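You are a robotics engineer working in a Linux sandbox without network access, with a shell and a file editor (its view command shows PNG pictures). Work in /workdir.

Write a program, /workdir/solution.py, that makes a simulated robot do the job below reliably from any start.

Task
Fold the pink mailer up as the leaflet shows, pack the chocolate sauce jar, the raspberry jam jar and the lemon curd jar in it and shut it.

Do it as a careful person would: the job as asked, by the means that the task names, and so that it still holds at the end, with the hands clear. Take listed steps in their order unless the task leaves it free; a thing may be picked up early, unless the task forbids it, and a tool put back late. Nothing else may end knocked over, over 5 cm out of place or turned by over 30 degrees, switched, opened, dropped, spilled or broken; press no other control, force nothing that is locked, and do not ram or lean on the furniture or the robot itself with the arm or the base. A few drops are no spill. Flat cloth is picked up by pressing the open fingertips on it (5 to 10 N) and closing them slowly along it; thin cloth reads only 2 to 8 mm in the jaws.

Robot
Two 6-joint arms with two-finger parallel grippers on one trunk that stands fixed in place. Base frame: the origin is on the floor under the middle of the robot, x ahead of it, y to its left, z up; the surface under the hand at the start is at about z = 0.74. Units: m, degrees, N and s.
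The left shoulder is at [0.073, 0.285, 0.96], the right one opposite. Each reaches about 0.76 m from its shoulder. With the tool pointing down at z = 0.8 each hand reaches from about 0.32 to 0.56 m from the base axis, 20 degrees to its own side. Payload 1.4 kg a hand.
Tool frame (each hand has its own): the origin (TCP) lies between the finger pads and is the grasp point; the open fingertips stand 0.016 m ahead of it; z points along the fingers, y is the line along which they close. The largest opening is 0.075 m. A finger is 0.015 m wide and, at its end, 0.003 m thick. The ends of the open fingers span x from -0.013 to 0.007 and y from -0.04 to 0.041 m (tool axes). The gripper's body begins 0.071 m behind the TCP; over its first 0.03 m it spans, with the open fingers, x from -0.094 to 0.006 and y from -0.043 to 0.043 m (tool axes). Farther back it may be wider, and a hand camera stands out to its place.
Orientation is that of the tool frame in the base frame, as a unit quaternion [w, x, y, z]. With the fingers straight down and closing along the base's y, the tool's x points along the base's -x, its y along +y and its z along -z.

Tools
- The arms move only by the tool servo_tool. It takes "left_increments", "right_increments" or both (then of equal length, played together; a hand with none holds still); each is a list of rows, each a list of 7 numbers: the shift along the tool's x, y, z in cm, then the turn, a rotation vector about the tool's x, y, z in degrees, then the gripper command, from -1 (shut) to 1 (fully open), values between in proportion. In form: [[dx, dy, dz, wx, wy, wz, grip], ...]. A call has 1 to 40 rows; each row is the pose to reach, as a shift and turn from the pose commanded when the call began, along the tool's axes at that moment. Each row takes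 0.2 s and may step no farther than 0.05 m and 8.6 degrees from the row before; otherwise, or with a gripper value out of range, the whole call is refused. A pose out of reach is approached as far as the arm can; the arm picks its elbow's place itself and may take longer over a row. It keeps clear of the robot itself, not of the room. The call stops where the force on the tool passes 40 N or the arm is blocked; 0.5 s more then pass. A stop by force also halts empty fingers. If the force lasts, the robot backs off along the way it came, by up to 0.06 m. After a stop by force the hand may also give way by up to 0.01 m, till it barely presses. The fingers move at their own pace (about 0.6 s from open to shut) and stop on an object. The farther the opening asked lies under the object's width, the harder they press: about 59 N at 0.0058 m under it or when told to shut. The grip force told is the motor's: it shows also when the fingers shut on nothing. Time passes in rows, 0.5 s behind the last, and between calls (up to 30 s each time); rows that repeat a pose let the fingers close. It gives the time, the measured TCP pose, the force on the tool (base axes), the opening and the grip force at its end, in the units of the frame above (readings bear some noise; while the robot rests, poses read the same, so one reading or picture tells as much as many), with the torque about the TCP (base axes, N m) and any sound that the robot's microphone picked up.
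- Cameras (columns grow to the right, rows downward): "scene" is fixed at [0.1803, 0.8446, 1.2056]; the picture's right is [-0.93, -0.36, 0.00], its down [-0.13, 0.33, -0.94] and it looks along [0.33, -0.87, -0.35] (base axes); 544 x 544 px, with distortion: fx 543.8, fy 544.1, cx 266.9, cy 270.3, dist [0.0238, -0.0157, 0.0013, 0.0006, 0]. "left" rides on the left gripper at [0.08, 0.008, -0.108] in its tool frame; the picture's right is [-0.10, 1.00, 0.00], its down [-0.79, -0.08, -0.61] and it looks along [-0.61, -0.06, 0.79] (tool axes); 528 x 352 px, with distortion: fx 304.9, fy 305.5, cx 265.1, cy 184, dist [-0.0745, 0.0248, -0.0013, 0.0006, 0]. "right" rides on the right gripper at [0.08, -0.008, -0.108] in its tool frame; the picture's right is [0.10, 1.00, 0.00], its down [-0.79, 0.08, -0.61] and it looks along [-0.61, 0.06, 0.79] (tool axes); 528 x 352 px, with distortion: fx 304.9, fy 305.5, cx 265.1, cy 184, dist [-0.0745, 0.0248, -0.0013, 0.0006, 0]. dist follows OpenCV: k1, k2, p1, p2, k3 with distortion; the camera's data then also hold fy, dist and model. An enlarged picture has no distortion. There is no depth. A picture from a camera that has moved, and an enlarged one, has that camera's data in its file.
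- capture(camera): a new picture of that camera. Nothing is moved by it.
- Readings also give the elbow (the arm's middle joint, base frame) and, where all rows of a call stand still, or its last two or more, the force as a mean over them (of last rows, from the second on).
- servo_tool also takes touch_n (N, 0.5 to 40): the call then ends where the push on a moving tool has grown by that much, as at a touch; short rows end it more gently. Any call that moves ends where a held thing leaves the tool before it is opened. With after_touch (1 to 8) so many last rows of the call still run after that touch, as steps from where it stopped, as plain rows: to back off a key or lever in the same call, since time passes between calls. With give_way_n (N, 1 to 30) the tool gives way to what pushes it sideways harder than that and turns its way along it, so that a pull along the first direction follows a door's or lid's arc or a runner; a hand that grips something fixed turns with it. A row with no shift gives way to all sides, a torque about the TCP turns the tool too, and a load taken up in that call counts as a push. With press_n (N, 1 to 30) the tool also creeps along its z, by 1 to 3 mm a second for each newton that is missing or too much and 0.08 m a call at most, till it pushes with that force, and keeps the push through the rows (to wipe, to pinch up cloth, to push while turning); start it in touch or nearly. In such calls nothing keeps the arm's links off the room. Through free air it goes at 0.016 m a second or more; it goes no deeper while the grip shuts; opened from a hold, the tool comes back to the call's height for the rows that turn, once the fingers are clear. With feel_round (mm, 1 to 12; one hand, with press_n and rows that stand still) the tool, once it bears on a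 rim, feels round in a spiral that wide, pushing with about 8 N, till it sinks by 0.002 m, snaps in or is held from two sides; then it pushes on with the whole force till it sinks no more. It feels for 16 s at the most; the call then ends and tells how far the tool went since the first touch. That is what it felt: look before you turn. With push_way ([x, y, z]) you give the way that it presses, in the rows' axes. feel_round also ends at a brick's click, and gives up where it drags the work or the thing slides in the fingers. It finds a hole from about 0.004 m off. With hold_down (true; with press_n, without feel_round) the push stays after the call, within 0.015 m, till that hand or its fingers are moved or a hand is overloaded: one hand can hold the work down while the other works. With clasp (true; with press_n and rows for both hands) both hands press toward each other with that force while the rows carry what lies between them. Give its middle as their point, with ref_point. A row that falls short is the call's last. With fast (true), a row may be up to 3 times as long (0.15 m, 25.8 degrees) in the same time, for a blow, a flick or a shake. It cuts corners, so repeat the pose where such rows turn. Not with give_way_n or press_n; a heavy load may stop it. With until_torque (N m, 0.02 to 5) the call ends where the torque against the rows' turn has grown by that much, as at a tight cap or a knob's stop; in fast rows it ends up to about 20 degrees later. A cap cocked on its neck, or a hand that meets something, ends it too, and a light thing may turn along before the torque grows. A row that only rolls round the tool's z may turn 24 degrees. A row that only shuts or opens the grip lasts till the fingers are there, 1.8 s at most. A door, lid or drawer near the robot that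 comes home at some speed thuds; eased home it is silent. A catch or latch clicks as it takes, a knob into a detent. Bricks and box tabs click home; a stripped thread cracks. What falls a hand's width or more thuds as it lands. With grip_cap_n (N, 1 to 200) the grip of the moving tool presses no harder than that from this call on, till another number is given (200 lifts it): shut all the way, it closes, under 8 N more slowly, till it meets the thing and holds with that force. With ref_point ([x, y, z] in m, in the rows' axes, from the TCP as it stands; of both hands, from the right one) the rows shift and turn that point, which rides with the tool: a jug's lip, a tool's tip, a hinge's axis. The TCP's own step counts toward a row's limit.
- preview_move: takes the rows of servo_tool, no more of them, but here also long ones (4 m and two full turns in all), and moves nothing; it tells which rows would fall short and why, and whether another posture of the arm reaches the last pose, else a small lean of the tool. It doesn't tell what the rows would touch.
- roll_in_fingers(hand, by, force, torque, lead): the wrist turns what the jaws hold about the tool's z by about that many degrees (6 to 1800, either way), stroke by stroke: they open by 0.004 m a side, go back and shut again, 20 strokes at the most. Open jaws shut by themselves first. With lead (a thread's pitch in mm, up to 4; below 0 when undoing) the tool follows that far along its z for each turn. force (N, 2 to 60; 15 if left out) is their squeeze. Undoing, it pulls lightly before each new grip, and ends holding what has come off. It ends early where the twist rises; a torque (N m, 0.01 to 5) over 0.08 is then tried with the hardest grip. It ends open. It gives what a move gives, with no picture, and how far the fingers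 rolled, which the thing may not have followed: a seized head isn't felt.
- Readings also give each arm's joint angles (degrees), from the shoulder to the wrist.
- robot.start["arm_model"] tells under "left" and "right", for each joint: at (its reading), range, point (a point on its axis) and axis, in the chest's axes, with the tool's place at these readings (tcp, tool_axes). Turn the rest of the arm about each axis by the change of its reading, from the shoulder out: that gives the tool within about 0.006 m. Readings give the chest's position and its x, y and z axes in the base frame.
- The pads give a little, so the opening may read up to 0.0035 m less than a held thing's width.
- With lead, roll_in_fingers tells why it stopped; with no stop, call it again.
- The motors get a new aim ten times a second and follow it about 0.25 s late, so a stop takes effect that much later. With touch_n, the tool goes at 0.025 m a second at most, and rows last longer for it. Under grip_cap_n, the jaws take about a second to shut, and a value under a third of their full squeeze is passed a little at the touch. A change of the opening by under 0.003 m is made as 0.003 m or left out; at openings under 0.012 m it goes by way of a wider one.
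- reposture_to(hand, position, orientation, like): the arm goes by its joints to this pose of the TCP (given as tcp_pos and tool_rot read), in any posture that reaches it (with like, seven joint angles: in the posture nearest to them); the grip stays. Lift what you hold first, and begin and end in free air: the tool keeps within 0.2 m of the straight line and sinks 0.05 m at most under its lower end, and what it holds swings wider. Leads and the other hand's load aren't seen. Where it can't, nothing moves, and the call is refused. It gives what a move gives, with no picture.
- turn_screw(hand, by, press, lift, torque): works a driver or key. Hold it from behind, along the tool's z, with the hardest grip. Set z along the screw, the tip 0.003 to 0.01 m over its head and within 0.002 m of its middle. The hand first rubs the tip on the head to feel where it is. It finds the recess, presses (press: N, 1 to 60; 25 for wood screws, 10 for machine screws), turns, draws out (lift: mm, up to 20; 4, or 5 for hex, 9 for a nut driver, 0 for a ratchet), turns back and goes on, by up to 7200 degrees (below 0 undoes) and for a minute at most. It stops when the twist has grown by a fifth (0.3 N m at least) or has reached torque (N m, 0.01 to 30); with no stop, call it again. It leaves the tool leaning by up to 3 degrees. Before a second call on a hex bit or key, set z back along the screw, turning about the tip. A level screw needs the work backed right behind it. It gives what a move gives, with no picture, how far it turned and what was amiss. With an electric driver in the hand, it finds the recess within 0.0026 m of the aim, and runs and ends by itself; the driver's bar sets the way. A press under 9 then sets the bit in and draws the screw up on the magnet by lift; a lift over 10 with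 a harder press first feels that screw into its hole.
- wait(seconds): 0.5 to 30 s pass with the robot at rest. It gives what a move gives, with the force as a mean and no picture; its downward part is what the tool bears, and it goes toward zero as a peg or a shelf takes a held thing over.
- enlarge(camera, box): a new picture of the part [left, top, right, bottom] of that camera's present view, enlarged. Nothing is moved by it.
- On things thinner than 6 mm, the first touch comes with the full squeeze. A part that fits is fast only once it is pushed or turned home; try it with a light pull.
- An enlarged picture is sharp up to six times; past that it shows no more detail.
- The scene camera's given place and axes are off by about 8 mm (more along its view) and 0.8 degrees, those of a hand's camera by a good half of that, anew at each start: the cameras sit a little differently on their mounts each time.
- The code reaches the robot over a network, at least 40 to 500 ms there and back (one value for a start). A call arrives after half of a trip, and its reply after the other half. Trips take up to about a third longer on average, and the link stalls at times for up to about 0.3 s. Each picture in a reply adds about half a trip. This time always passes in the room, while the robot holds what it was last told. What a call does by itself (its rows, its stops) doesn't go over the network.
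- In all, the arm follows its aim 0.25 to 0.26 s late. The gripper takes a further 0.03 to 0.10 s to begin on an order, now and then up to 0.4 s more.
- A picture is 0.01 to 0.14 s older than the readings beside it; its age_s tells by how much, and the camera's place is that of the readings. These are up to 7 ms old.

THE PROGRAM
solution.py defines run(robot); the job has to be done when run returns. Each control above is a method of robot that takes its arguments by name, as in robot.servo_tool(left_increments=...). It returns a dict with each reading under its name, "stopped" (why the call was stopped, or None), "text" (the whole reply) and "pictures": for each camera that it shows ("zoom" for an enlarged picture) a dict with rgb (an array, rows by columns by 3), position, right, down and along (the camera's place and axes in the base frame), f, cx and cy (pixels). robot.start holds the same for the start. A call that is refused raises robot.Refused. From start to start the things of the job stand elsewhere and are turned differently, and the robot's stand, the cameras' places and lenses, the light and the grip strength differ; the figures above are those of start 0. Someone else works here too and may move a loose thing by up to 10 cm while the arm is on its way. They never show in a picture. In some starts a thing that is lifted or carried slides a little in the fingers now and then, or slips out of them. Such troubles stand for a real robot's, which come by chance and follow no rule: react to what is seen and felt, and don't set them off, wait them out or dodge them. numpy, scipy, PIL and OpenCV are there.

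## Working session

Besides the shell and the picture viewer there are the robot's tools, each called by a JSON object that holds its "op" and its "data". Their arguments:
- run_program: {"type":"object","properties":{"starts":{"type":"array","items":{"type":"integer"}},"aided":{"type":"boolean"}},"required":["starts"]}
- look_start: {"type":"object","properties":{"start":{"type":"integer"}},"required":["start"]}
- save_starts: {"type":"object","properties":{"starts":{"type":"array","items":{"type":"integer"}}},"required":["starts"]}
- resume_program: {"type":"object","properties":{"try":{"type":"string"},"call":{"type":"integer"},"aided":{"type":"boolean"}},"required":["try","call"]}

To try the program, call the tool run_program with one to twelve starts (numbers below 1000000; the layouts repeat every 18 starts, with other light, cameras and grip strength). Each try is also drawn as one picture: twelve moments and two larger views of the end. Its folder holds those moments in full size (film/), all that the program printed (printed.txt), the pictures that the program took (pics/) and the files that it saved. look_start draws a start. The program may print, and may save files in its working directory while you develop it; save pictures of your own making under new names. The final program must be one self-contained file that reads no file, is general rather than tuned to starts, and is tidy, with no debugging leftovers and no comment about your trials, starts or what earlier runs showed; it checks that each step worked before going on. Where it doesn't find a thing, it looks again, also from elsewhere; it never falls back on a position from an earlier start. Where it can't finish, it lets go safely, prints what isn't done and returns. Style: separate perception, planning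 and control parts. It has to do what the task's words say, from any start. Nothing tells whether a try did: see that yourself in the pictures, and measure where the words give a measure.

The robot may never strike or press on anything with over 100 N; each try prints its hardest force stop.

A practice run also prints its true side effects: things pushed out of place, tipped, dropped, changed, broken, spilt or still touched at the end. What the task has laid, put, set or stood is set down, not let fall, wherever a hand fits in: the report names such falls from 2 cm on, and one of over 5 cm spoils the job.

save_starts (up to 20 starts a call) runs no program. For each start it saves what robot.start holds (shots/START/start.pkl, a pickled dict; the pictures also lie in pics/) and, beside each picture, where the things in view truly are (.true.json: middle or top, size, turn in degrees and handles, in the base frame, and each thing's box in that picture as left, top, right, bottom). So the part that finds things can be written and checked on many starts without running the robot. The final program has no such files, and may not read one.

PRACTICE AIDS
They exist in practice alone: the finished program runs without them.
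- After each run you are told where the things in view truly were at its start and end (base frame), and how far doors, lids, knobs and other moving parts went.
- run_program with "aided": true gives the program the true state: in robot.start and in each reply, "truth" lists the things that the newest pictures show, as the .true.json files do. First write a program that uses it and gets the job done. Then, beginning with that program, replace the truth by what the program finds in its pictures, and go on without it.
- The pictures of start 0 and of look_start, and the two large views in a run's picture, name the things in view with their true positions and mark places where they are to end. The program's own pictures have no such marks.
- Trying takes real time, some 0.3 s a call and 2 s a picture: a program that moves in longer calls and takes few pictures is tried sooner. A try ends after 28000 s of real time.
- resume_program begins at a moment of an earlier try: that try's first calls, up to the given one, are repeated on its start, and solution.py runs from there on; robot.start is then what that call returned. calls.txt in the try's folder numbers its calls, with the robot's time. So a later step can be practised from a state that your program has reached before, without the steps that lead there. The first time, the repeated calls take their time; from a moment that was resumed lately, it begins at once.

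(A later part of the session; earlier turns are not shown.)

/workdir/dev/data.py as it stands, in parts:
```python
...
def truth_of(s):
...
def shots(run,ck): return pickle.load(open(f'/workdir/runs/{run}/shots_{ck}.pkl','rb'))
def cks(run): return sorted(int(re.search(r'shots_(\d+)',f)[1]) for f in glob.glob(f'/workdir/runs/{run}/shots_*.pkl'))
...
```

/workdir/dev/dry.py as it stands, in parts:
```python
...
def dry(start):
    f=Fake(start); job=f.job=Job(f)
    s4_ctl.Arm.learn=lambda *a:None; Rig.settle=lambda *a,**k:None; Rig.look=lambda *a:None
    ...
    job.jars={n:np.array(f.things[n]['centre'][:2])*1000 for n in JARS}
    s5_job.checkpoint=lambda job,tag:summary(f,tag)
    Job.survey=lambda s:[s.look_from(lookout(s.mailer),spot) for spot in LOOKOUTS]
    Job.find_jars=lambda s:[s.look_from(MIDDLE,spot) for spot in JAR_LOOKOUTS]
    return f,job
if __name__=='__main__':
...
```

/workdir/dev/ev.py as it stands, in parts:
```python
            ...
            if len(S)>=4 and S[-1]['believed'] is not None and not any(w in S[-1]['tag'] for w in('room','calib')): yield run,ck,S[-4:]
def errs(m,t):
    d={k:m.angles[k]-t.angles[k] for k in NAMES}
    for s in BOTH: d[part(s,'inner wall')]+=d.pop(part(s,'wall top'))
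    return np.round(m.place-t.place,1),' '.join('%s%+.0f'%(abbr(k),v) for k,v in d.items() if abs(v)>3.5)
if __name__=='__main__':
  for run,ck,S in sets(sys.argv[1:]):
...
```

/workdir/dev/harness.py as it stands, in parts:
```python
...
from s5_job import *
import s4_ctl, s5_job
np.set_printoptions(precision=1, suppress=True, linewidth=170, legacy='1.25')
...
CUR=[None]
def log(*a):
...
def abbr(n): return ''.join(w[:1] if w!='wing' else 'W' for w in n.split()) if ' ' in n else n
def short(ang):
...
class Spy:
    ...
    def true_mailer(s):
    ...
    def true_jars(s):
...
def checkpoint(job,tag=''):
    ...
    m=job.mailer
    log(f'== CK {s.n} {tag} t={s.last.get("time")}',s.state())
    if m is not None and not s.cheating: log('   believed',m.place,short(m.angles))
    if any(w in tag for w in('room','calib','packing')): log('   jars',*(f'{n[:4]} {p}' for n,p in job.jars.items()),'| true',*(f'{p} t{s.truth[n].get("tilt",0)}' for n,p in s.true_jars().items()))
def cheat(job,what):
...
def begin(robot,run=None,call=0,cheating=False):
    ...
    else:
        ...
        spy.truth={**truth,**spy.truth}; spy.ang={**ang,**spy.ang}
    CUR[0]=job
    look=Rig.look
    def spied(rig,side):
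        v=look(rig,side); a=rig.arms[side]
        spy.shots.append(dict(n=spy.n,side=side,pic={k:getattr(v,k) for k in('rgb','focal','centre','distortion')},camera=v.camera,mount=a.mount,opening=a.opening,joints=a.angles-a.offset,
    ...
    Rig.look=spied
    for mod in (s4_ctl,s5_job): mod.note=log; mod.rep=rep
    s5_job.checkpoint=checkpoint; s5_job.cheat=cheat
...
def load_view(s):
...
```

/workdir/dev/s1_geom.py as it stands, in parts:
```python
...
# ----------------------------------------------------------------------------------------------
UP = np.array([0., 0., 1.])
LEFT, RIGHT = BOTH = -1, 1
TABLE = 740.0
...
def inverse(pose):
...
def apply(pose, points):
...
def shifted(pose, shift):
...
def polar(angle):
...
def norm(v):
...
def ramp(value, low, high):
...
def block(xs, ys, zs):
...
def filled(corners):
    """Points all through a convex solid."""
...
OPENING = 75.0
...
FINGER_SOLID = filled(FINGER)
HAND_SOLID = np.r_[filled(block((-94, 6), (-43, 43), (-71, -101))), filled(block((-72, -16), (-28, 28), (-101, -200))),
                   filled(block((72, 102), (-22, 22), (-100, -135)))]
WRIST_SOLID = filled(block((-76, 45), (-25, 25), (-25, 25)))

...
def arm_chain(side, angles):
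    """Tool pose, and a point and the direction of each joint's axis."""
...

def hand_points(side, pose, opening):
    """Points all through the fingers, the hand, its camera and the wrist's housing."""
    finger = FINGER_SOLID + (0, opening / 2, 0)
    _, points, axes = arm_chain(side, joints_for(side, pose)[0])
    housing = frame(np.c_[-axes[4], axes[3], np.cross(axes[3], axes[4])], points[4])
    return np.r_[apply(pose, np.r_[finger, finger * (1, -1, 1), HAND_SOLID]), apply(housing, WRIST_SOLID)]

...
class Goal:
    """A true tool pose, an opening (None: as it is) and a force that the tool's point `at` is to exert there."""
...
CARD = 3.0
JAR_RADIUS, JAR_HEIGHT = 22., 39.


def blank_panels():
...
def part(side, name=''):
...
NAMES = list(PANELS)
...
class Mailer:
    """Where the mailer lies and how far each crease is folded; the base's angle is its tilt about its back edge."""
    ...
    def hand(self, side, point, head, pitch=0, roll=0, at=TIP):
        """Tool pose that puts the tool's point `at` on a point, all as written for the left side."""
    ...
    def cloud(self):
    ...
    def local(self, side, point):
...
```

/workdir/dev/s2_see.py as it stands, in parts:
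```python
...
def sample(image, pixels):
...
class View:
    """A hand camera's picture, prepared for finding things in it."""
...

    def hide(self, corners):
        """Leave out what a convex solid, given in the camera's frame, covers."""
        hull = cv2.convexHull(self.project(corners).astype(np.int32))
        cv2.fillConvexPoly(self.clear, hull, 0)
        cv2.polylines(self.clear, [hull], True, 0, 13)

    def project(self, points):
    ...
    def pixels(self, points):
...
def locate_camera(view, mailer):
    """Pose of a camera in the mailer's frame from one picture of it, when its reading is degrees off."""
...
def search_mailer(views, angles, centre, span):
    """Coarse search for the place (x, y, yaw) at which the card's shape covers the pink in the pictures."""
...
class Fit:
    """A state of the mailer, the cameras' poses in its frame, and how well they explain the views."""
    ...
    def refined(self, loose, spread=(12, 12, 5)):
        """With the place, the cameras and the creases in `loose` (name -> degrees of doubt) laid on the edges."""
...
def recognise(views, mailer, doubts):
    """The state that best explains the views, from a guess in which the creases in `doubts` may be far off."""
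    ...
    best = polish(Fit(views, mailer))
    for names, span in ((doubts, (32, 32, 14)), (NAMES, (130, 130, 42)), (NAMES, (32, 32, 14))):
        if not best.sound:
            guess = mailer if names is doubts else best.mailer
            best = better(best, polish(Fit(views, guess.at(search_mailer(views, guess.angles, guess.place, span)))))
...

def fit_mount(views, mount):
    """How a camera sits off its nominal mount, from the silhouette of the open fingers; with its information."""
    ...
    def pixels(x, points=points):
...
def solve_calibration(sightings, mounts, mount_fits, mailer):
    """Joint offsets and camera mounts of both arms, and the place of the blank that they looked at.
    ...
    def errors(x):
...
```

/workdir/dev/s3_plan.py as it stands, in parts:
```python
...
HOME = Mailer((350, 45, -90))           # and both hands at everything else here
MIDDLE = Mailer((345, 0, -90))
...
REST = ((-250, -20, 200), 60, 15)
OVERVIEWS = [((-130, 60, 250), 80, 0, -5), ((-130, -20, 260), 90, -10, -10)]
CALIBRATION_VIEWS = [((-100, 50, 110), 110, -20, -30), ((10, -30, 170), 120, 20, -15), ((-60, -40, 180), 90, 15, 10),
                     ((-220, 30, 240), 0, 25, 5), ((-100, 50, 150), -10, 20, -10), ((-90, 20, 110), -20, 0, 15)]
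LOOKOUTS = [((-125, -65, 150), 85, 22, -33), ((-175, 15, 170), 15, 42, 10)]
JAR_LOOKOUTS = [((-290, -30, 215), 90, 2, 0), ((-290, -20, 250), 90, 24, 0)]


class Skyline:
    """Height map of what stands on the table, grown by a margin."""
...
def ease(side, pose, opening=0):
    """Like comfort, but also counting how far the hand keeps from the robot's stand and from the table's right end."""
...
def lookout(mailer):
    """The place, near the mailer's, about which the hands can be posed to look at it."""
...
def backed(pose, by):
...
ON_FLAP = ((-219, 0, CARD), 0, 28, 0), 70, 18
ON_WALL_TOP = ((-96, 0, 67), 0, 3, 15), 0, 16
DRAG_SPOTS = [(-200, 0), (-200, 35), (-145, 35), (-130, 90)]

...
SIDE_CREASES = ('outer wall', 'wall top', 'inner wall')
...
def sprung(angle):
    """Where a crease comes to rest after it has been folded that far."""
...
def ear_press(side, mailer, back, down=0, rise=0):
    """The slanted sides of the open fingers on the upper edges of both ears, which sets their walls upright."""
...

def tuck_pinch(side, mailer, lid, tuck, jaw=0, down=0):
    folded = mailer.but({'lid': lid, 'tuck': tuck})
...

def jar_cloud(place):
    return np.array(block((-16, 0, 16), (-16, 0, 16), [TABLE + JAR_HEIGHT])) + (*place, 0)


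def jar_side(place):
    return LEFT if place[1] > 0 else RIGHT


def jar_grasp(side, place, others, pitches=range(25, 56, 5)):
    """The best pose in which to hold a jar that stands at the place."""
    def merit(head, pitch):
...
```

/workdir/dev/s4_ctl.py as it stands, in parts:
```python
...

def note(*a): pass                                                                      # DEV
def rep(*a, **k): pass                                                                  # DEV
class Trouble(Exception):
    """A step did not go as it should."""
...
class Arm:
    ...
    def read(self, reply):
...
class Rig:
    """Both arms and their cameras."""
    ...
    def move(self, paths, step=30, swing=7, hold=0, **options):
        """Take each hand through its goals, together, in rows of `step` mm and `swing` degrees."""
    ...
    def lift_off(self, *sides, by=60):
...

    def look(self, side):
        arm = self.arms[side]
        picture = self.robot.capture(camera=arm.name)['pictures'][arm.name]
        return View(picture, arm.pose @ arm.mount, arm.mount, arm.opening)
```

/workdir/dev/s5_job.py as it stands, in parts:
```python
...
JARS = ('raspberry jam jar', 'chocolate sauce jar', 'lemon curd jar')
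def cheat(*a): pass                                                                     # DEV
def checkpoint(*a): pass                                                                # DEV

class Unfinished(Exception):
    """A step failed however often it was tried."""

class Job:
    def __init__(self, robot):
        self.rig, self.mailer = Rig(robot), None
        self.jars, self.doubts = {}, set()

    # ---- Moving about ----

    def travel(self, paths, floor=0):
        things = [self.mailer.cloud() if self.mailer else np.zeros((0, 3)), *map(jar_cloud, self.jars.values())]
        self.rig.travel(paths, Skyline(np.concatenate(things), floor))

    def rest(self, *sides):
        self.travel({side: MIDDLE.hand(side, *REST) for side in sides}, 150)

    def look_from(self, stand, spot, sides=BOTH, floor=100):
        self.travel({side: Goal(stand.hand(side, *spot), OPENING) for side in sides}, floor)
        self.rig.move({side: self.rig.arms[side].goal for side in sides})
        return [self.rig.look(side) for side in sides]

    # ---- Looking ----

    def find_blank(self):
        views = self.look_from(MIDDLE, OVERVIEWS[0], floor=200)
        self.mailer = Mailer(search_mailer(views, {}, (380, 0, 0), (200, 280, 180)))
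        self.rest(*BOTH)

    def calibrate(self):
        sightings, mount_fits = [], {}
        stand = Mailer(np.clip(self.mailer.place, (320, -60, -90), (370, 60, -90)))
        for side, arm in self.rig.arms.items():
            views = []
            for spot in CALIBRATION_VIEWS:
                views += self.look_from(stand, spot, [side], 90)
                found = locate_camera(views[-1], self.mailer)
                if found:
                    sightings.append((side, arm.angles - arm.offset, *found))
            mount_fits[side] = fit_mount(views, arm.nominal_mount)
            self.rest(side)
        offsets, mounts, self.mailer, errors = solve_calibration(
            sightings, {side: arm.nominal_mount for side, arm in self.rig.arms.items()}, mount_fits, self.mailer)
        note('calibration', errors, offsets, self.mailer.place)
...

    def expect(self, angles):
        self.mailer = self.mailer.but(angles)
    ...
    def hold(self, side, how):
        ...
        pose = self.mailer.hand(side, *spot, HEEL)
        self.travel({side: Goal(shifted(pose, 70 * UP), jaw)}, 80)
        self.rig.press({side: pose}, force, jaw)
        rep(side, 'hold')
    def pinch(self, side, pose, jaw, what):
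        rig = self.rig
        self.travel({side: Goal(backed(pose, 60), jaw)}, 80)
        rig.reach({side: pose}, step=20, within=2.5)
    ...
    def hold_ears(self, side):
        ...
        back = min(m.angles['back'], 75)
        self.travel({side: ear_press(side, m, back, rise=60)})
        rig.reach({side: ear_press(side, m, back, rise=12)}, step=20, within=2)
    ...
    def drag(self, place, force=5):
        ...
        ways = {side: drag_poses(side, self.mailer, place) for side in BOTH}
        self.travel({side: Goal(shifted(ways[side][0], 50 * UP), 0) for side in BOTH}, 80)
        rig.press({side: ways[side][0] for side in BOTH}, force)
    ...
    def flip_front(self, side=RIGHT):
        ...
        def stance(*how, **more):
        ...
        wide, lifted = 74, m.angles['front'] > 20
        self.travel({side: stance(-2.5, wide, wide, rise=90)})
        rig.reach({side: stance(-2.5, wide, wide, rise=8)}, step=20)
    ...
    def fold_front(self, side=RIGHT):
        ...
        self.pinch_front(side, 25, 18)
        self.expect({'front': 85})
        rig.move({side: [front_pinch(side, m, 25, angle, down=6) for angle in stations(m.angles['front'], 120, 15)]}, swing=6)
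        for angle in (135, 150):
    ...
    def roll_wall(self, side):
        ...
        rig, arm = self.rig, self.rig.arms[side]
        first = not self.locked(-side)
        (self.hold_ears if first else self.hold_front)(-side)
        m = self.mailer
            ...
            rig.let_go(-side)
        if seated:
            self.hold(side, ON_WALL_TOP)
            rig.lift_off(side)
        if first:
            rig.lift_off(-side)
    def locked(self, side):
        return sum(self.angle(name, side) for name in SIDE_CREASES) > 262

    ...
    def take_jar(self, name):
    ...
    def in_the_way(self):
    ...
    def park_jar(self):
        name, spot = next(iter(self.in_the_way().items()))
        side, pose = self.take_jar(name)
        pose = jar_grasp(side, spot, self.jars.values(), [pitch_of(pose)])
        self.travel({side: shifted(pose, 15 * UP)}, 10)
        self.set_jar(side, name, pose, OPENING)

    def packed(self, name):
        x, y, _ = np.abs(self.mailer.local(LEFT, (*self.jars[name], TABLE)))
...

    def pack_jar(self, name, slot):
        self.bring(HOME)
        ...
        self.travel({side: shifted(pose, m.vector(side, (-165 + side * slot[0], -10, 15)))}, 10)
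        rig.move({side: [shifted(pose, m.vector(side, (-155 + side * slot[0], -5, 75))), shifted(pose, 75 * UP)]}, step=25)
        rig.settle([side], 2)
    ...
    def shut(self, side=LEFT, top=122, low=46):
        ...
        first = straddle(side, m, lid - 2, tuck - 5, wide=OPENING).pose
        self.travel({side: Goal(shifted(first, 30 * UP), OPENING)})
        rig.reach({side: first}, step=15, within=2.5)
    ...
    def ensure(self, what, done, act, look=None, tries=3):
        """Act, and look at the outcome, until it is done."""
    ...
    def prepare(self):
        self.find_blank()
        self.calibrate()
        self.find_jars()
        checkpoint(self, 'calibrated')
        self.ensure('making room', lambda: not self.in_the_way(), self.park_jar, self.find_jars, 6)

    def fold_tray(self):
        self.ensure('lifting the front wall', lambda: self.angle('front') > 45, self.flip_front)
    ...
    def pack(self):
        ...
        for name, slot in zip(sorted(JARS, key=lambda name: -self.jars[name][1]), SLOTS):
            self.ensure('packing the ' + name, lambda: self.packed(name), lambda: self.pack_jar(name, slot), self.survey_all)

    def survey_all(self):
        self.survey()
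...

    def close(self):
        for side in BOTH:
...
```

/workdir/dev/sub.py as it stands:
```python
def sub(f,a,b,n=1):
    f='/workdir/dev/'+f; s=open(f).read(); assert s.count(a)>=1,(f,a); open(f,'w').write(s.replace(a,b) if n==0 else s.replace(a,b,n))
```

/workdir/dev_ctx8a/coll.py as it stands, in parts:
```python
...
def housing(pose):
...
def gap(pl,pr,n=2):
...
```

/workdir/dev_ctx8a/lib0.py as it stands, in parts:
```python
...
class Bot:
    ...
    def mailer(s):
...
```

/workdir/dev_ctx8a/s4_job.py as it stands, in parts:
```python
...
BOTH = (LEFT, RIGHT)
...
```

```bash
cd /workdir/dev; python - <<'E'
from sub import sub
sub('s2_see.py','''def fit_mount(''','''def jar_tint(view, name):
    """How much each pixel looks like the jar, by its colour beside that of the table."""
    wood = (view.clear > .5) & (view.blue < -.25) & (view.blue > -.6) & (view.red > .12)
    table = np.median(np.c_[view.red[wood], view.blue[wood]], axis=0) if wood.sum() > 3000 else (.25, -.38)
    red, blue = view.red - table[0], view.blue - table[1]
    if 'lemon' in name:
        return ramp(-blue - red, .25, .6) * ramp(red, -.4, -.3)
    if 'raspberry' in name:
        return ramp(red, .45, .75) * ramp(blue, .15, .3)
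    return ramp(red + blue, .1, .2) * ramp(blue, .3, .22) * ramp(red, .02, .08) * ramp(red, .45, .35)


def lid_fit(view, tint, near, height):
    """The place by `near` at which the far edge of a jar's lid lies best on the picture, and how well."""
    ways = np.c_[polar(np.arange(0, 360, 12)).T, np.zeros(30)]
    away = np.r_[near, height] - view.camera[:3, 3]
    ways = ways[ways @ away > -.25 * norm(away[:2]) - .05 * norm(away)]
    centres = np.array(block(near[0] + np.arange(-18, 19.), near[1] + np.arange(-18, 19.), [height]))[:, None]
    edge = view.pixels(centres + LID_RADIUS * ways)
    out = view.pixels(centres + (LID_RADIUS + 1) * ways) - edge
    inner, outer = (edge + by * out / norm(out)[..., None] for by in (-1.6, 1.6))
    colour = np.dstack([view.red, view.blue, .5 * np.log(view.light)])
    step = norm(sample(colour, inner) - sample(colour, outer))
    seen = sample(view.clear, outer)
    score = (step / (step + .12) * (1 - .7 * sample(tint, outer)) * (.6 + .4 * sample(tint, inner)) * seen).sum(1) / (seen.sum(1) + 3)
    return score.max(), centres[score.argmax(), 0, :2]


def find_jar(views, name, centre, span, lift=0):
    """Where the jar stands, within `span` of the centre; None if no view shows it."""
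    height, cell = TABLE + LID_HEIGHT + lift, 3.
    grid = np.stack(np.meshgrid(*(c + np.arange(-s - 36, s + 37, cell) for c, s in zip(centre, span)), [height]), -1)[:, :, 0]
    radius = cell * np.hypot(*np.mgrid[-12:13, -12:13])
    disc, ring = radius < 20, (radius > 29) & (radius < 36)
    found = [(0, None)]
    for view in views:
        tint = jar_tint(view, name)
        near = norm(grid - view.camera[:3, 3]) < 3 * (view.camera[2, 3] - height)
        plan = sample(tint * view.clear, view.pixels(grid)) * near * (apply(inverse(view.camera), grid)[..., 2] > 40)
        blobs = cv2.filter2D(plan.astype(np.float32), -1, disc / disc.sum() - ring / ring.sum())[12:-12, 12:-12]
        for _ in range(2):
            row, column = np.unravel_index(blobs.argmax(), blobs.shape)
            if blobs[row, column] > .08:
                score, place = lid_fit(view, tint, grid[row + 12, column + 12, :2], height)
                found.append((score * min(.5 + blobs[row, column], 1), place))
            cv2.circle(blobs, (int(column), int(row)), 14, 0, -1)
    score, place = max(found, key=lambda f: f[0])
    note('   jar', name, '%.2f' % score, place)
    return place if score > .2 else None


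def fit_mount(''')
sub('s1_geom.py','''JAR_RADIUS, JAR_HEIGHT = 22., 39.
''','''JAR_RADIUS, JAR_HEIGHT = 22., 39.
LID_RADIUS, LID_HEIGHT = 21.5, 37.
''')
sub('s4_ctl.py','''def note(*a): pass                                                                      # DEV
''','')
sub('s1_geom.py','''UP = np.array([0., 0., 1.])''','''def note(*a): pass                                                                      # DEV
UP = np.array([0., 0., 1.])''')
sub('harness.py','import s4_ctl, s5_job','import s2_see, s4_ctl, s5_job')
sub('harness.py','for mod in (s4_ctl,s5_job)','for mod in (s2_see,s4_ctl,s5_job)')
E
cat > evj.py <<'E'
from data import *
import time
last=[0]
def nt(*a): last[0]=float(a[2])
s2_see.note=nt
R=[]
for run in sys.argv[1:]:
  for ck in cks(run):
    S=shots(run,ck)
    if not any(w in S[-1]['tag'] for w in('room','calib','packing')): continue
    for k,s in enumerate(S):
        if 'calib' in s['tag'] and k<len(S)-4: continue
        v=load_view(s); m,J=truth_of(s)
        for n,p in J.items():
            c=v.pixels(np.array([[*p,TABLE+39]])); vis=sample(cv2.erode(v.clear,np.ones((15,15)),borderValue=0),c)[0]>.9
            f=find_jar([v],n,(450,0),(300,620)); d=norm(v.camera[:2,3]-p)
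            e=None if f is None else f-p; u=(p-v.camera[:2,3])/d
            if vis or f is not None: print(run[-2:],ck,k,n[:4],'vis' if vis else 'HID','d%3d h%3d'%(d,v.camera[2,3]-TABLE),'%.2f'%last[0],'MISS' if f is None else 'away %.1f side %.1f'%(e@u,e[1]*u[0]-e[0]*u[1]))
E
time python evj.py 057_start14 057_start1 057_start17 > /tmp/e1; grep -c . /tmp/e1; awk 'NR%2==0 || /MISS|HID/' /tmp/e1 | paste - - | cut -c1-150
```

```text
80
14 51 14 choc HID d715 h332 0.30 away -508.1 side 190.3	14 51 15 lemo vis d247 h336 0.70 away 1.8 side -4.2
14 51 16 choc HID d729 h327 0.30 away -501.2 side 205.7	14 51 17 lemo vis d276 h331 0.70 away -1.2 side -3.2
14 75 1 rasp HID d232 h333 0.34 away -1.6 side -1.7	14 75 2 lemo vis d247 h337 0.69 away 1.8 side -3.2
14 75 3 choc HID d729 h328 0.21 away -682.3 side 250.1	14 75 4 lemo vis d276 h332 0.70 away -1.2 side -2.2
14 97 0 lemo vis d121 h158 0.61 away -3.3 side -2.1	14 97 1 rasp HID d234 h333 0.35 away 1.0 side -0.5
14 97 2 choc vis d338 h336 0.52 away -1.9 side -3.6	14 97 3 rasp vis d260 h327 0.73 away -0.9 side 0.1
14 97 3 choc HID d729 h327 0.21 away -680.8 side 251.3	14 97 4 choc vis d369 h331 0.50 away -6.0 side -3.0
t1 51 14 rasp HID d232 h341 0.34 away -2.3 side 0.9	t1 51 14 choc HID d563 h341 0.28 away -156.7 side -4.8
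t1 51 14 lemo vis d609 h341 0.67 away -7.2 side 2.5	t1 51 15 choc HID d310 h334 0.46 away -8.0 side 1.3
t1 51 15 lemo vis d403 h334 0.67 away -7.2 side -0.6	t1 51 16 choc HID d580 h333 0.20 away -539.3 side 219.8
t1 51 17 choc vis d336 h329 0.51 away -11.5 side 0.2	t1 71 0 choc vis d120 h158 0.41 away -5.9 side -0.3
t1 71 1 rasp HID d232 h341 0.32 away -2.3 side 0.9	t1 71 1 choc HID d671 h341 0.29 away -275.1 side 85.0
t1 71 1 lemo vis d609 h341 0.66 away -7.8 side 1.7	t1 71 2 lemo vis d402 h332 0.65 away -6.9 side 0.3
t1 71 3 choc HID d681 h334 0.20 away -692.0 side 222.7	t1 71 4 choc vis d238 h330 0.50 away -7.9 side -2.5
t1 91 0 lemo vis d123 h147 0.67 away -6.8 side -1.2	t1 91 1 rasp HID d232 h341 0.34 away -2.8 side 0.0
t1 91 1 choc HID d672 h341 0.29 away -273.1 side 84.6	t1 91 2 lemo HID d 48 h334 0.61 away -0.4 side -1.0
t1 91 4 choc vis d238 h329 0.47 away -8.2 side -0.5	17 51 14 choc HID d660 h334 0.23 away -674.2 side 265.1
17 51 15 lemo vis d251 h332 0.67 away -1.5 side -1.4	17 51 16 choc HID d676 h330 0.23 away -666.6 side 287.2
17 51 17 lemo vis d280 h330 0.69 away -4.4 side -0.8	17 71 1 rasp HID d299 h333 0.65 away -6.2 side 2.8
17 71 1 choc HID d667 h333 0.22 away -733.2 side 254.9	17 71 2 choc vis d205 h331 0.47 away -3.4 side -0.5
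17 71 3 rasp vis d322 h329 0.60 away -9.8 side 4.5	17 71 3 choc HID d677 h329 0.22 away -729.1 side 297.8
17 71 4 choc vis d232 h329 0.50 away -4.9 side -3.7	17 93 0 choc HID d111 h157 0.26 away -1.6 side -1.8
17 93 1 rasp HID d298 h334 0.65 away -6.2 side 2.8	17 93 1 choc HID d667 h334 0.22 away -732.8 side 252.9
17 93 2 choc vis d207 h331 0.48 away -3.2 side -1.5	17 93 2 lemo HID d 47 h331 0.53 away 1.2 side -1.0
17 93 3 rasp vis d322 h328 0.60 away -9.8 side 4.5	17 93 3 choc HID d677 h328 0.23 away -731.7 side 302.0
17 93 4 choc vis d234 h329 0.52 away -5.0 side -2.7	
real	0m3.343s
user	0m3.268s
sys	0m0.258s
```

```bash
cd /workdir/dev; python - <<'E'
from sub import sub
sub('s1_geom.py','21.5, 37.','21.5, 33.5')
sub('s2_see.py','''    table = np.median(np.c_[view.red[wood], view.blue[wood]], axis=0) if wood.sum() > 3000 else (.25, -.38)
''','''    table = np.median(np.dstack([view.red, view.blue, view.light])[wood], axis=0) if wood.sum() > 3000 else (.25, -.38, 130)
''')
sub('s2_see.py',''' * ramp(red, .02, .08) * ramp(red, .45, .35)
''',''' * ramp(red, .02, .08) * ramp(red, .45, .35) * ramp(view.light / table[2], 1.2, .9)
''')
sub('s2_see.py','''def find_jar(views, name, centre, span, lift=0):
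    """Where the jar stands, within `span` of the centre; None if no view shows it."""
    height, cell = TABLE + LID_HEIGHT + lift, 3.
''','''def find_jar(views, name, centre=(450, 0), span=(300, 620), sure=.35):
    """Where the jar stands, within `span` of the centre; None if no view shows it."""
    height, cell = TABLE + LID_HEIGHT, 3.
''')
sub('s2_see.py','return place if score > .2 else None','return place if score > sure else None')
sub('s2_see.py','''    def hide(self, corners):
        """Leave out what a convex solid, given in the camera's frame, covers."""
        hull =''','''    def hide(self, corners):
        """Leave out what a convex solid, given in the camera's frame, covers."""
        corners = corners[corners[:, 2] > 10]
        if not len(corners):
            return
        hull =''')
sub('s2_see.py','''    for names, span in ((doubts, (32, 32, 14)), (NAMES, (130, 130, 42)), (NAMES, (32, 32, 14))):
        if not best.sound:
''','''    for names, span in ((doubts, (32, 32, 14)), (NAMES, (130, 130, 42)), (NAMES, (32, 32, 14))):
        if not best.sound or best.agreement < .8:
''')
sub('s4_ctl.py','''    def look(self, side):
        arm = self.arms[side]
        picture = self.robot.capture(camera=arm.name)['pictures'][arm.name]
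        return View(picture, arm.pose @ arm.mount, arm.mount, arm.opening)
''','''    def look(self, side, reply=None):
        """What a hand's camera sees now, or saw in the reply, without the other hand."""
        arm, other = self.arms[side], self.arms[-side]
        picture = (reply or self.robot.capture(camera=arm.name))['pictures'][arm.name]
        view = View(picture, arm.pose @ arm.mount, arm.mount, arm.opening)
        for solid in hand_solids(other.opening):
            view.hide(apply(inverse(view.camera) @ other.pose, solid))
        return view
''')
sub('s1_geom.py','''HAND_SOLID = np.r_[filled(block((-94, 6), (-43, 43), (-71, -101))), filled(block((-72, -16), (-28, 28), (-101, -200))),
                   filled(block((72, 102), (-22, 22), (-100, -135)))]
''','''HAND_SOLIDS = [filled(block((-94, 6), (-43, 43), (-71, -101))), filled(block((-72, -16), (-28, 28), (-101, -200))),
               filled(block((72, 102), (-22, 22), (-100, -135)))]
''')
sub('s1_geom.py','''def hand_points(side, pose, opening):
    """Points all through the fingers, the hand, its camera and the wrist's housing."""
    finger = FINGER_SOLID + (0, opening / 2, 0)
''','''def hand_solids(opening):
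    return [(FINGER_SOLID + (0, opening / 2, 0)) * (1, which, 1) for which in (1, -1)] + HAND_SOLIDS


def hand_points(side, pose, opening):
    """Points all through the fingers, the hand, its camera and the wrist's housing."""
''')
sub('s1_geom.py','np.r_[finger, finger * (1, -1, 1), HAND_SOLID]','np.concatenate(hand_solids(opening))')
sub('s3_plan.py','''OVERVIEWS = [((-130, 60, 250), 80, 0, -5), ((-130, -20, 260), 90, -10, -10)]
''','''OVERVIEWS = [((-130, -20, 260), 90, -12, -12), ((-170, 20, 260), 45, 5, 5), ((-130, 60, 250), 80, 0, -5)]
''')
sub('s3_plan.py','''JAR_LOOKOUTS = [((-290, -30, 215), 90, 2, 0), ((-290, -20, 250), 90, 24, 0)]
''','''JAR_LOOKOUTS = [[((-290, -30, 215), 90, -8, 0), ((-290, -20, 250), 90, 20, 0)],
                [((-270, 0, 250), 125, 12, 0), ((-250, 0, 250), 55, 12, 0)], [((-240, -40, 250), 160, -5, 0), OVERVIEWS[0]]]
''')
sub('s3_plan.py','''def jar_cloud(place):
    return np.array(block((-16, 0, 16), (-16, 0, 16), [TABLE + JAR_HEIGHT])) + (*place, 0)
''','''def jar_cloud(place):
    return np.array(block((-20, 0, 20), (-20, 0, 20), (0, JAR_HEIGHT))) + (*place, TABLE)


def free_slot(slot, taken):
    """The place in the box nearest to the slot that leaves room beside the jars in it."""
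    spots = np.array(block(range(-66, 67), range(-10, 11), [0]))[:, :2]
    room = np.min([np.full(len(spots), 52), *(norm(spots - other) for other in taken)], axis=0)
    return spots[np.argmax(3 * room - norm(spots - slot))]
''')
s=open('s5_job.py').read()
a=s.index('class Job:'); b=s.index('    def expect(')
s=s[:a]+'''class Job:
    def __init__(self, robot):
        self.rig, self.mailer = Rig(robot), None
        self.jars, self.packed = {}, {}         # name -> place on the table; name -> place in the mailer's frame
        self.doubts, self.touched = set(), False

    # ---- Moving about ----

    def travel(self, paths, floor=0):
        things = [self.mailer.cloud() if self.mailer else np.zeros((0, 3)), *map(jar_cloud, self.jars.values())]
        self.rig.travel(paths, Skyline(np.concatenate(things), floor))

    def approach(self, paths, floor=0):
        """Travel to just short of the card; before the first touch after a survey, see that it still lies there."""
        self.travel(paths, floor)
        if not self.touched:
            self.touched = True
            self.rig.move({side: self.rig.arms[side].goal for side in paths})
            fit = Fit(self.without_jars([self.rig.look(side) for side in paths]), self.mailer).refined({}, (4, 4, 1.5))
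            note('   glance %.2f %.2f %.0f' % (fit.agreement, fit.cover, fit.score), fit.mailer.place - self.mailer.place)

    def rest(self, *sides):
        self.travel({side: MIDDLE.hand(side, *REST) for side in sides}, 150)

    def look_from(self, stand, spots, sides=BOTH, floor=100):
        views = []
        for spot in spots:
            self.travel({side: Goal(stand.hand(side, *spot), OPENING) for side in sides}, floor)
            self.rig.move({side: self.rig.arms[side].goal for side in sides})
            views += [self.rig.look(side) for side in sides]
        return views

    # ---- Looking ----

    def calibrate(self, views):
        """Find the blank, and from views of it the errors of both arms' joints and cameras; tells if they agree."""
        arms = self.rig.arms
        self.mailer = Mailer(search_mailer(views, {}, (380, 0, -90), (190, 260, 63)))
        self.rest(*BOTH)
        stand, shots, mount_fits = Mailer(np.clip(self.mailer.place, (320, -60, -90), (370, 60, -90))), [], {}
        for side, arm in arms.items():
            for spot in CALIBRATION_VIEWS:
                shots.append((side, *self.look_from(stand, [spot], [side], 90), arm.angles - arm.offset))
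            mount_fits[side] = fit_mount([view for s, view, _ in shots if s == side], arm.nominal_mount)
            self.rest(side)
        for _ in range(2):
            sightings = [(side, angles, *found) for side, view, angles in shots if (found := locate_camera(view, self.mailer))]
            if min(sum(s[0] == side for s in sightings) for side in BOTH) < 2:
                return False
            offsets, mounts, self.mailer, errors = solve_calibration(
                sightings, {side: arm.nominal_mount for side, arm in arms.items()}, mount_fits, self.mailer)
            note('calibration', errors, self.mailer.place)
            for side, view, angles in shots:
                view.camera = arm_chain(side, angles + offsets[side])[0] @ mounts[side]
        if len(errors) < 9 or errors.max() > 5:
            return False
        for side, arm in arms.items():
            arm.offset, arm.mount = offsets[side], mounts[side]
        cheat(self, 'frame')                                                            # DEV
        return True

    def find_blank(self):
        views = [self.rig.look(side, self.rig.robot.start) for side in BOTH]
        for spots in (OVERVIEWS[:1], OVERVIEWS[:2], OVERVIEWS):
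            if self.calibrate(views + self.look_from(MIDDLE, spots, floor=200)):
                return
            views = []
        raise Unfinished('finding the mailer')

    def without_jars(self, views):
        for place in [*self.jars.values(), *(apply(self.mailer.pose, (*spot, 0))[:2] for spot in self.packed.values())]:
            for view in views:
                view.hide(apply(inverse(view.camera), jar_cloud(place)))
        return views

    def survey(self):
        """Look where the mailer lies and how its creases stand."""
        for spots in (LOOKOUTS, OVERVIEWS[:2], LOOKOUTS):
            views = self.look_from(lookout(self.mailer), spots)
            fit = recognise(self.without_jars(views), self.mailer, self.doubts)
            note('   survey %.2f %.2f' % (fit.agreement, fit.cover))
            self.mailer = fit.mailer
            if fit.sound and spots is LOOKOUTS:
                self.doubts, self.touched = set(), False
                cheat(self, 'mailer')                                                   # DEV
                return
        raise Unfinished('finding the mailer')

    def find_jars(self):
        """Look for every jar that is not packed."""
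        views, missing = [], [name for name in JARS if name not in self.packed]
        for spots in JAR_LOOKOUTS:
            views += self.look_from(MIDDLE, spots)
            found = {name: place for name in missing if (place := find_jar(views, name)) is not None}
            self.jars.update(found)
            missing = [name for name in missing if name not in found]
            if not missing:
                return
        raise Unfinished('finding the ' + ' and the '.join(missing))

    def check_packing(self):
        """Look into the box, and for the jars that are not in it."""
        views = self.look_from(lookout(self.mailer), [INSIDE_VIEW])
        inside = {name: find_jar(views, name, self.mailer.place[:2], (150, 150), .3) for name in JARS}
        self.survey()
        for name, place in inside.items():
            self.packed.pop(name, None)
            spot = None if place is None else self.mailer.local(LEFT, (*place, TABLE))[:2]
            if spot is not None and (np.abs(spot) < (82, 42)).all():
                self.packed[name] = spot
                self.jars.pop(name, None)
        if len(self.packed) < len(JARS):
            self.find_jars()

'''+s[b:]
s=s.replace('''        self.travel({side: Goal(shifted(pose, 70 * UP), jaw)}, 80)
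        self.rig.press''','''        self.approach({side: Goal(shifted(pose, 70 * UP), jaw)}, 80)
        self.rig.press''')
s=s.replace("self.travel({side: Goal(backed(pose, 60), jaw)}, 80)","self.approach({side: Goal(backed(pose, 60), jaw)}, 80)")
s=s.replace("self.travel({side: ear_press(side, m, back, rise=60)})","self.approach({side: ear_press(side, m, back, rise=60)})")
s=s.replace("self.travel({side: Goal(shifted(ways[side][0], 50 * UP), 0) for side in BOTH}, 80)","self.approach({side: Goal(shifted(ways[side][0], 50 * UP), 0) for side in BOTH}, 80)")
s=s.replace("self.travel({side: stance(-2.5, wide, wide, rise=90)})","self.approach({side: stance(-2.5, wide, wide, rise=90)})")
s=s.replace("self.travel({side: Goal(shifted(first, 30 * UP), OPENING)})","self.approach({side: Goal(shifted(first, 30 * UP), OPENING)})")
s=s.replace("self.expect({'front': 85})\n","self.expect({'front': sprung(145)} | {part(s, 'front ear'): -6 for s in BOTH})\n")
s=s.replace('''        rig.look(side)
        cheat(self, 'jars')                                                             # DEV
        if norm(self.jars[name] - place) > 25:
            raise Trouble(f'the {name} has been moved')
        pose = shifted(pose, (*(self.jars[name] - place), 0))
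''','''        seen = find_jar([rig.look(side)], name, place, (24, 24), .22)
        if seen is None or norm(seen - place) > 25:
            raise Trouble(f'the {name} has been moved')
        pose = shifted(pose, (*(seen - place), 0))
''')
a=s.index('    def packed(self, name)'); b=s.index('    def pack_jar')
s=s[:a]+s[b:]
s=s.replace('''        side, pose = self.take_jar(name)
        pose = m.hand(side, (-side * slot[0]''','''        side, pose = self.take_jar(name)
        slot = free_slot(slot, self.packed.values())
        pose = m.hand(side, (-side * slot[0]''')
s=s.replace("(-155 + side * slot[0], -5, 75))), shifted(pose, 75 * UP)]","(-155 + side * slot[0], -5, 80))), shifted(pose, 80 * UP)]")
s=s.replace('''        self.find_blank()
        self.calibrate()
''','''        self.find_blank()
''')
s=s.replace("lambda: self.packed(name), lambda: self.pack_jar(name, slot), self.survey_all)","lambda: name in self.packed, lambda: self.pack_jar(name, slot), self.check_packing, 4)")
a=s.index('    def survey_all'); b=s.index('    def close(')
s=s[:a]+s[b:]
s=s.replace('''        if seated:
            self.hold(side, ON_WALL_TOP)
            rig.lift_off(side)
''','''        for y in (0, -24, 24):
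            if seated and rig.clicks < clicks + 2:
                self.hold(side, on_wall_top(y))
                rig.lift_off(side)
''').replace("        first = not self.locked(-side)\n","        first, clicks = not self.locked(-side), rig.clicks\n")
s=s.replace("for name in SIDE_CREASES) > 262","for name in SIDE_CREASES) > 255")
s=s.replace('''        self.ensure('making room', lambda: not self.in_the_way(), self.park_jar, self.find_jars, 6)
''','''        self.ensure('making room', lambda: not self.in_the_way(), self.park_jar, self.find_jars, 6)
        self.survey()
''')
open('s5_job.py','w').write(s)
sub('s3_plan.py',"ON_WALL_TOP = ((-96, 0, 67), 0, 3, 15), 0, 16\n","")
sub('s3_plan.py','''def tuck_pinch(''','''def on_wall_top(y):
    return ((-96, y, 67), 0, 3, 15), 0, 16


def tuck_pinch(''')
sub('s3_plan.py','JAR_LOOKOUTS = ','INSIDE_VIEW = ((-115, -25, 190), 10, 12, 8)\nJAR_LOOKOUTS = ')
sub('harness.py','''    def spied(rig,side):
        v=look(rig,side)''','''    def spied(rig,side,reply=None):
        v=look(rig,side,reply)''')
sub('harness.py','''    if m is not None and not s.cheating: log('   believed',m.place,short(m.angles))
''','''    if m is not None and 'pink mailer' in s.truth: log('   error',*errs(m,s.true_mailer()))
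    elif m is not None: log('   believed',m.place,short(m.angles))
''')
sub('harness.py',''''| true',*(f'{p} t{s.truth[n].get("tilt",0)}' for n,p in s.true_jars().items()))''','''*(f'{n[:4]} in {p}' for n,p in job.packed.items()),'| true',*(f'{n[:4]} {p} t{s.truth[n].get("tilt",0)}' for n,p in s.true_jars().items()))''')
sub('harness.py','''def checkpoint(''','''def errs(m,t):
    d={k:m.angles[k]-t.angles[k] for k in NAMES}
    for s in BOTH: d[part(s,'inner wall')]+=d.pop(part(s,'wall top'))
    return np.round(m.place-t.place,1),' '.join('%s%+.0f'%(abbr(k),v) for k,v in d.items() if abs(v)>3.5)
def checkpoint(''')
sub('harness.py','''    CUR[0]=job
''','''    CUR[0]=job; job.__dict__.setdefault('packed',{}); job.__dict__.setdefault('touched',False)
''')
s=open('dry.py').read()
a=s.index('    Job.survey='); b=s.index('    return f,job')
s=s[:a]+'''    Job.survey=lambda s:s.look_from(lookout(s.mailer),LOOKOUTS)
    Job.find_jars=lambda s:s.look_from(MIDDLE,JAR_LOOKOUTS[0])
    Job.approach=Job.travel; s5_job.find_jar=lambda v,n,p,*a:p
    def check(s):
        s.look_from(lookout(s.mailer),[INSIDE_VIEW]); s.survey()
        for n,p in list(s.jars.items()):
            q=s.mailer.local(LEFT,(*p,TABLE))[:2]
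            if (abs(q)<(82,42)).all(): s.packed[n]=q; del s.jars[n]
    Job.check_packing=check
'''+s[b:]
open('dry.py','w').write(s)
E
python dry.py 14 | cut -c1-170 | tail -11; cat > /tmp/t1.py <<'E'
import sys; sys.path.insert(0,'/workdir/dev')
from harness import *
import coll
for spot in OVERVIEWS+sum(JAR_LOOKOUTS,[])+[INSIDE_VIEW]:
    print(spot,[[round(ease(s,st.hand(s,*spot),75)) for s in BOTH]+[coll.gap(*[st.hand(s,*spot) for s in BOTH])[0][0]] for st in (MIDDLE,HOME)])
E
python /tmp/t1.py
```

```text
locking the right inner wall       jar149 cf 17 gd  63 leaf 184 y  393 | jar 64 cf 22 gd  12 leaf 204 y -382 gap (56, 'cam', 'hand') rows 289
locking the left inner wall        jar 82 cf 26 gd  11 leaf 191 y  477 | jar178 cf 33 gd  54 leaf 255 y -303 gap (58, 'hand', 'hand') rows 254
opening the lid                    jar203 cf 30 gd  59 leaf 145 y  393 | jar178 cf 33 gd  55 leaf 255 y -303 gap (83, 'hand', 'hand') rows 105
packing the raspberry jam jar      jar364 cf  6 gd  63 leaf  45 y  450 | jar158 cf  6 gd  63 leaf 258 y -349 gap (86, 'hand', 'hand') rows 157
packing the chocolate sauce jar    jar482 cf 30 gd  63 leaf 259 y  393 | jar 65 cf 10 gd  63 leaf 175 y -380 gap (86, 'hand', 'hand') rows 146
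packing the lemon curd jar         jar 99 cf 30 gd  63 leaf 259 y  393 | jar 99 cf 24 gd  63 leaf 170 y -384 gap (86, 'hand', 'hand') rows 145
folding the left wing              jar 99 cf 21 gd  63 leaf  95 y  393 | jar 99 cf 18 gd  63 leaf 182 y -303 gap (56, 'hand', 'hand') rows 125
folding the right wing             jar 99 cf 16 gd  63 leaf 197 y  393 | jar 99 cf 27 gd  63 leaf 139 y -303 gap (57, 'hand', 'hand') rows 125
folding the tuck                   jar 99 cf 15 gd  63 leaf 197 y  393 | jar 99 cf 33 gd  63 leaf 259 y -303 gap (170, 'hand', 'hand') rows 88
shutting the lid                   jar 99 cf 19 gd  31 leaf 188 y  393 | jar 99 cf  8 gd  63 leaf  41 y -303 gap (56, 'hand', 'fore') rows 162
587
((-130, -20, 260), 90, -12, -12) [[-4, -4, 203], [-5, -6, 203]]
((-170, 20, 260), 45, 5, 5) [[8, 8, 188], [9, 5, 188]]
((-130, 60, 250), 80, 0, -5) [[-5, -5, 170], [-3, -13, 170]]
((-290, -30, 215), 90, -8, 0) [[7, 7, 489], [7, 6, 489]]
((-290, -20, 250), 90, 20, 0) [[26, 25, 490], [26, 26, 489]]
((-270, 0, 250), 125, 12, 0) [[15, 15, 362], [16, 13, 362]]
((-250, 0, 250), 55, 12, 0) [[17, 17, 382], [16, 17, 382]]
((-240, -40, 250), 160, -5, 0) [[6, 6, 284], [5, 7, 284]]
((-130, -20, 260), 90, -12, -12) [[-4, -4, 203], [-5, -6, 203]]
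((-115, -25, 190), 10, 12, 8) [[34, 34, 88], [34, 33, 88]]
```

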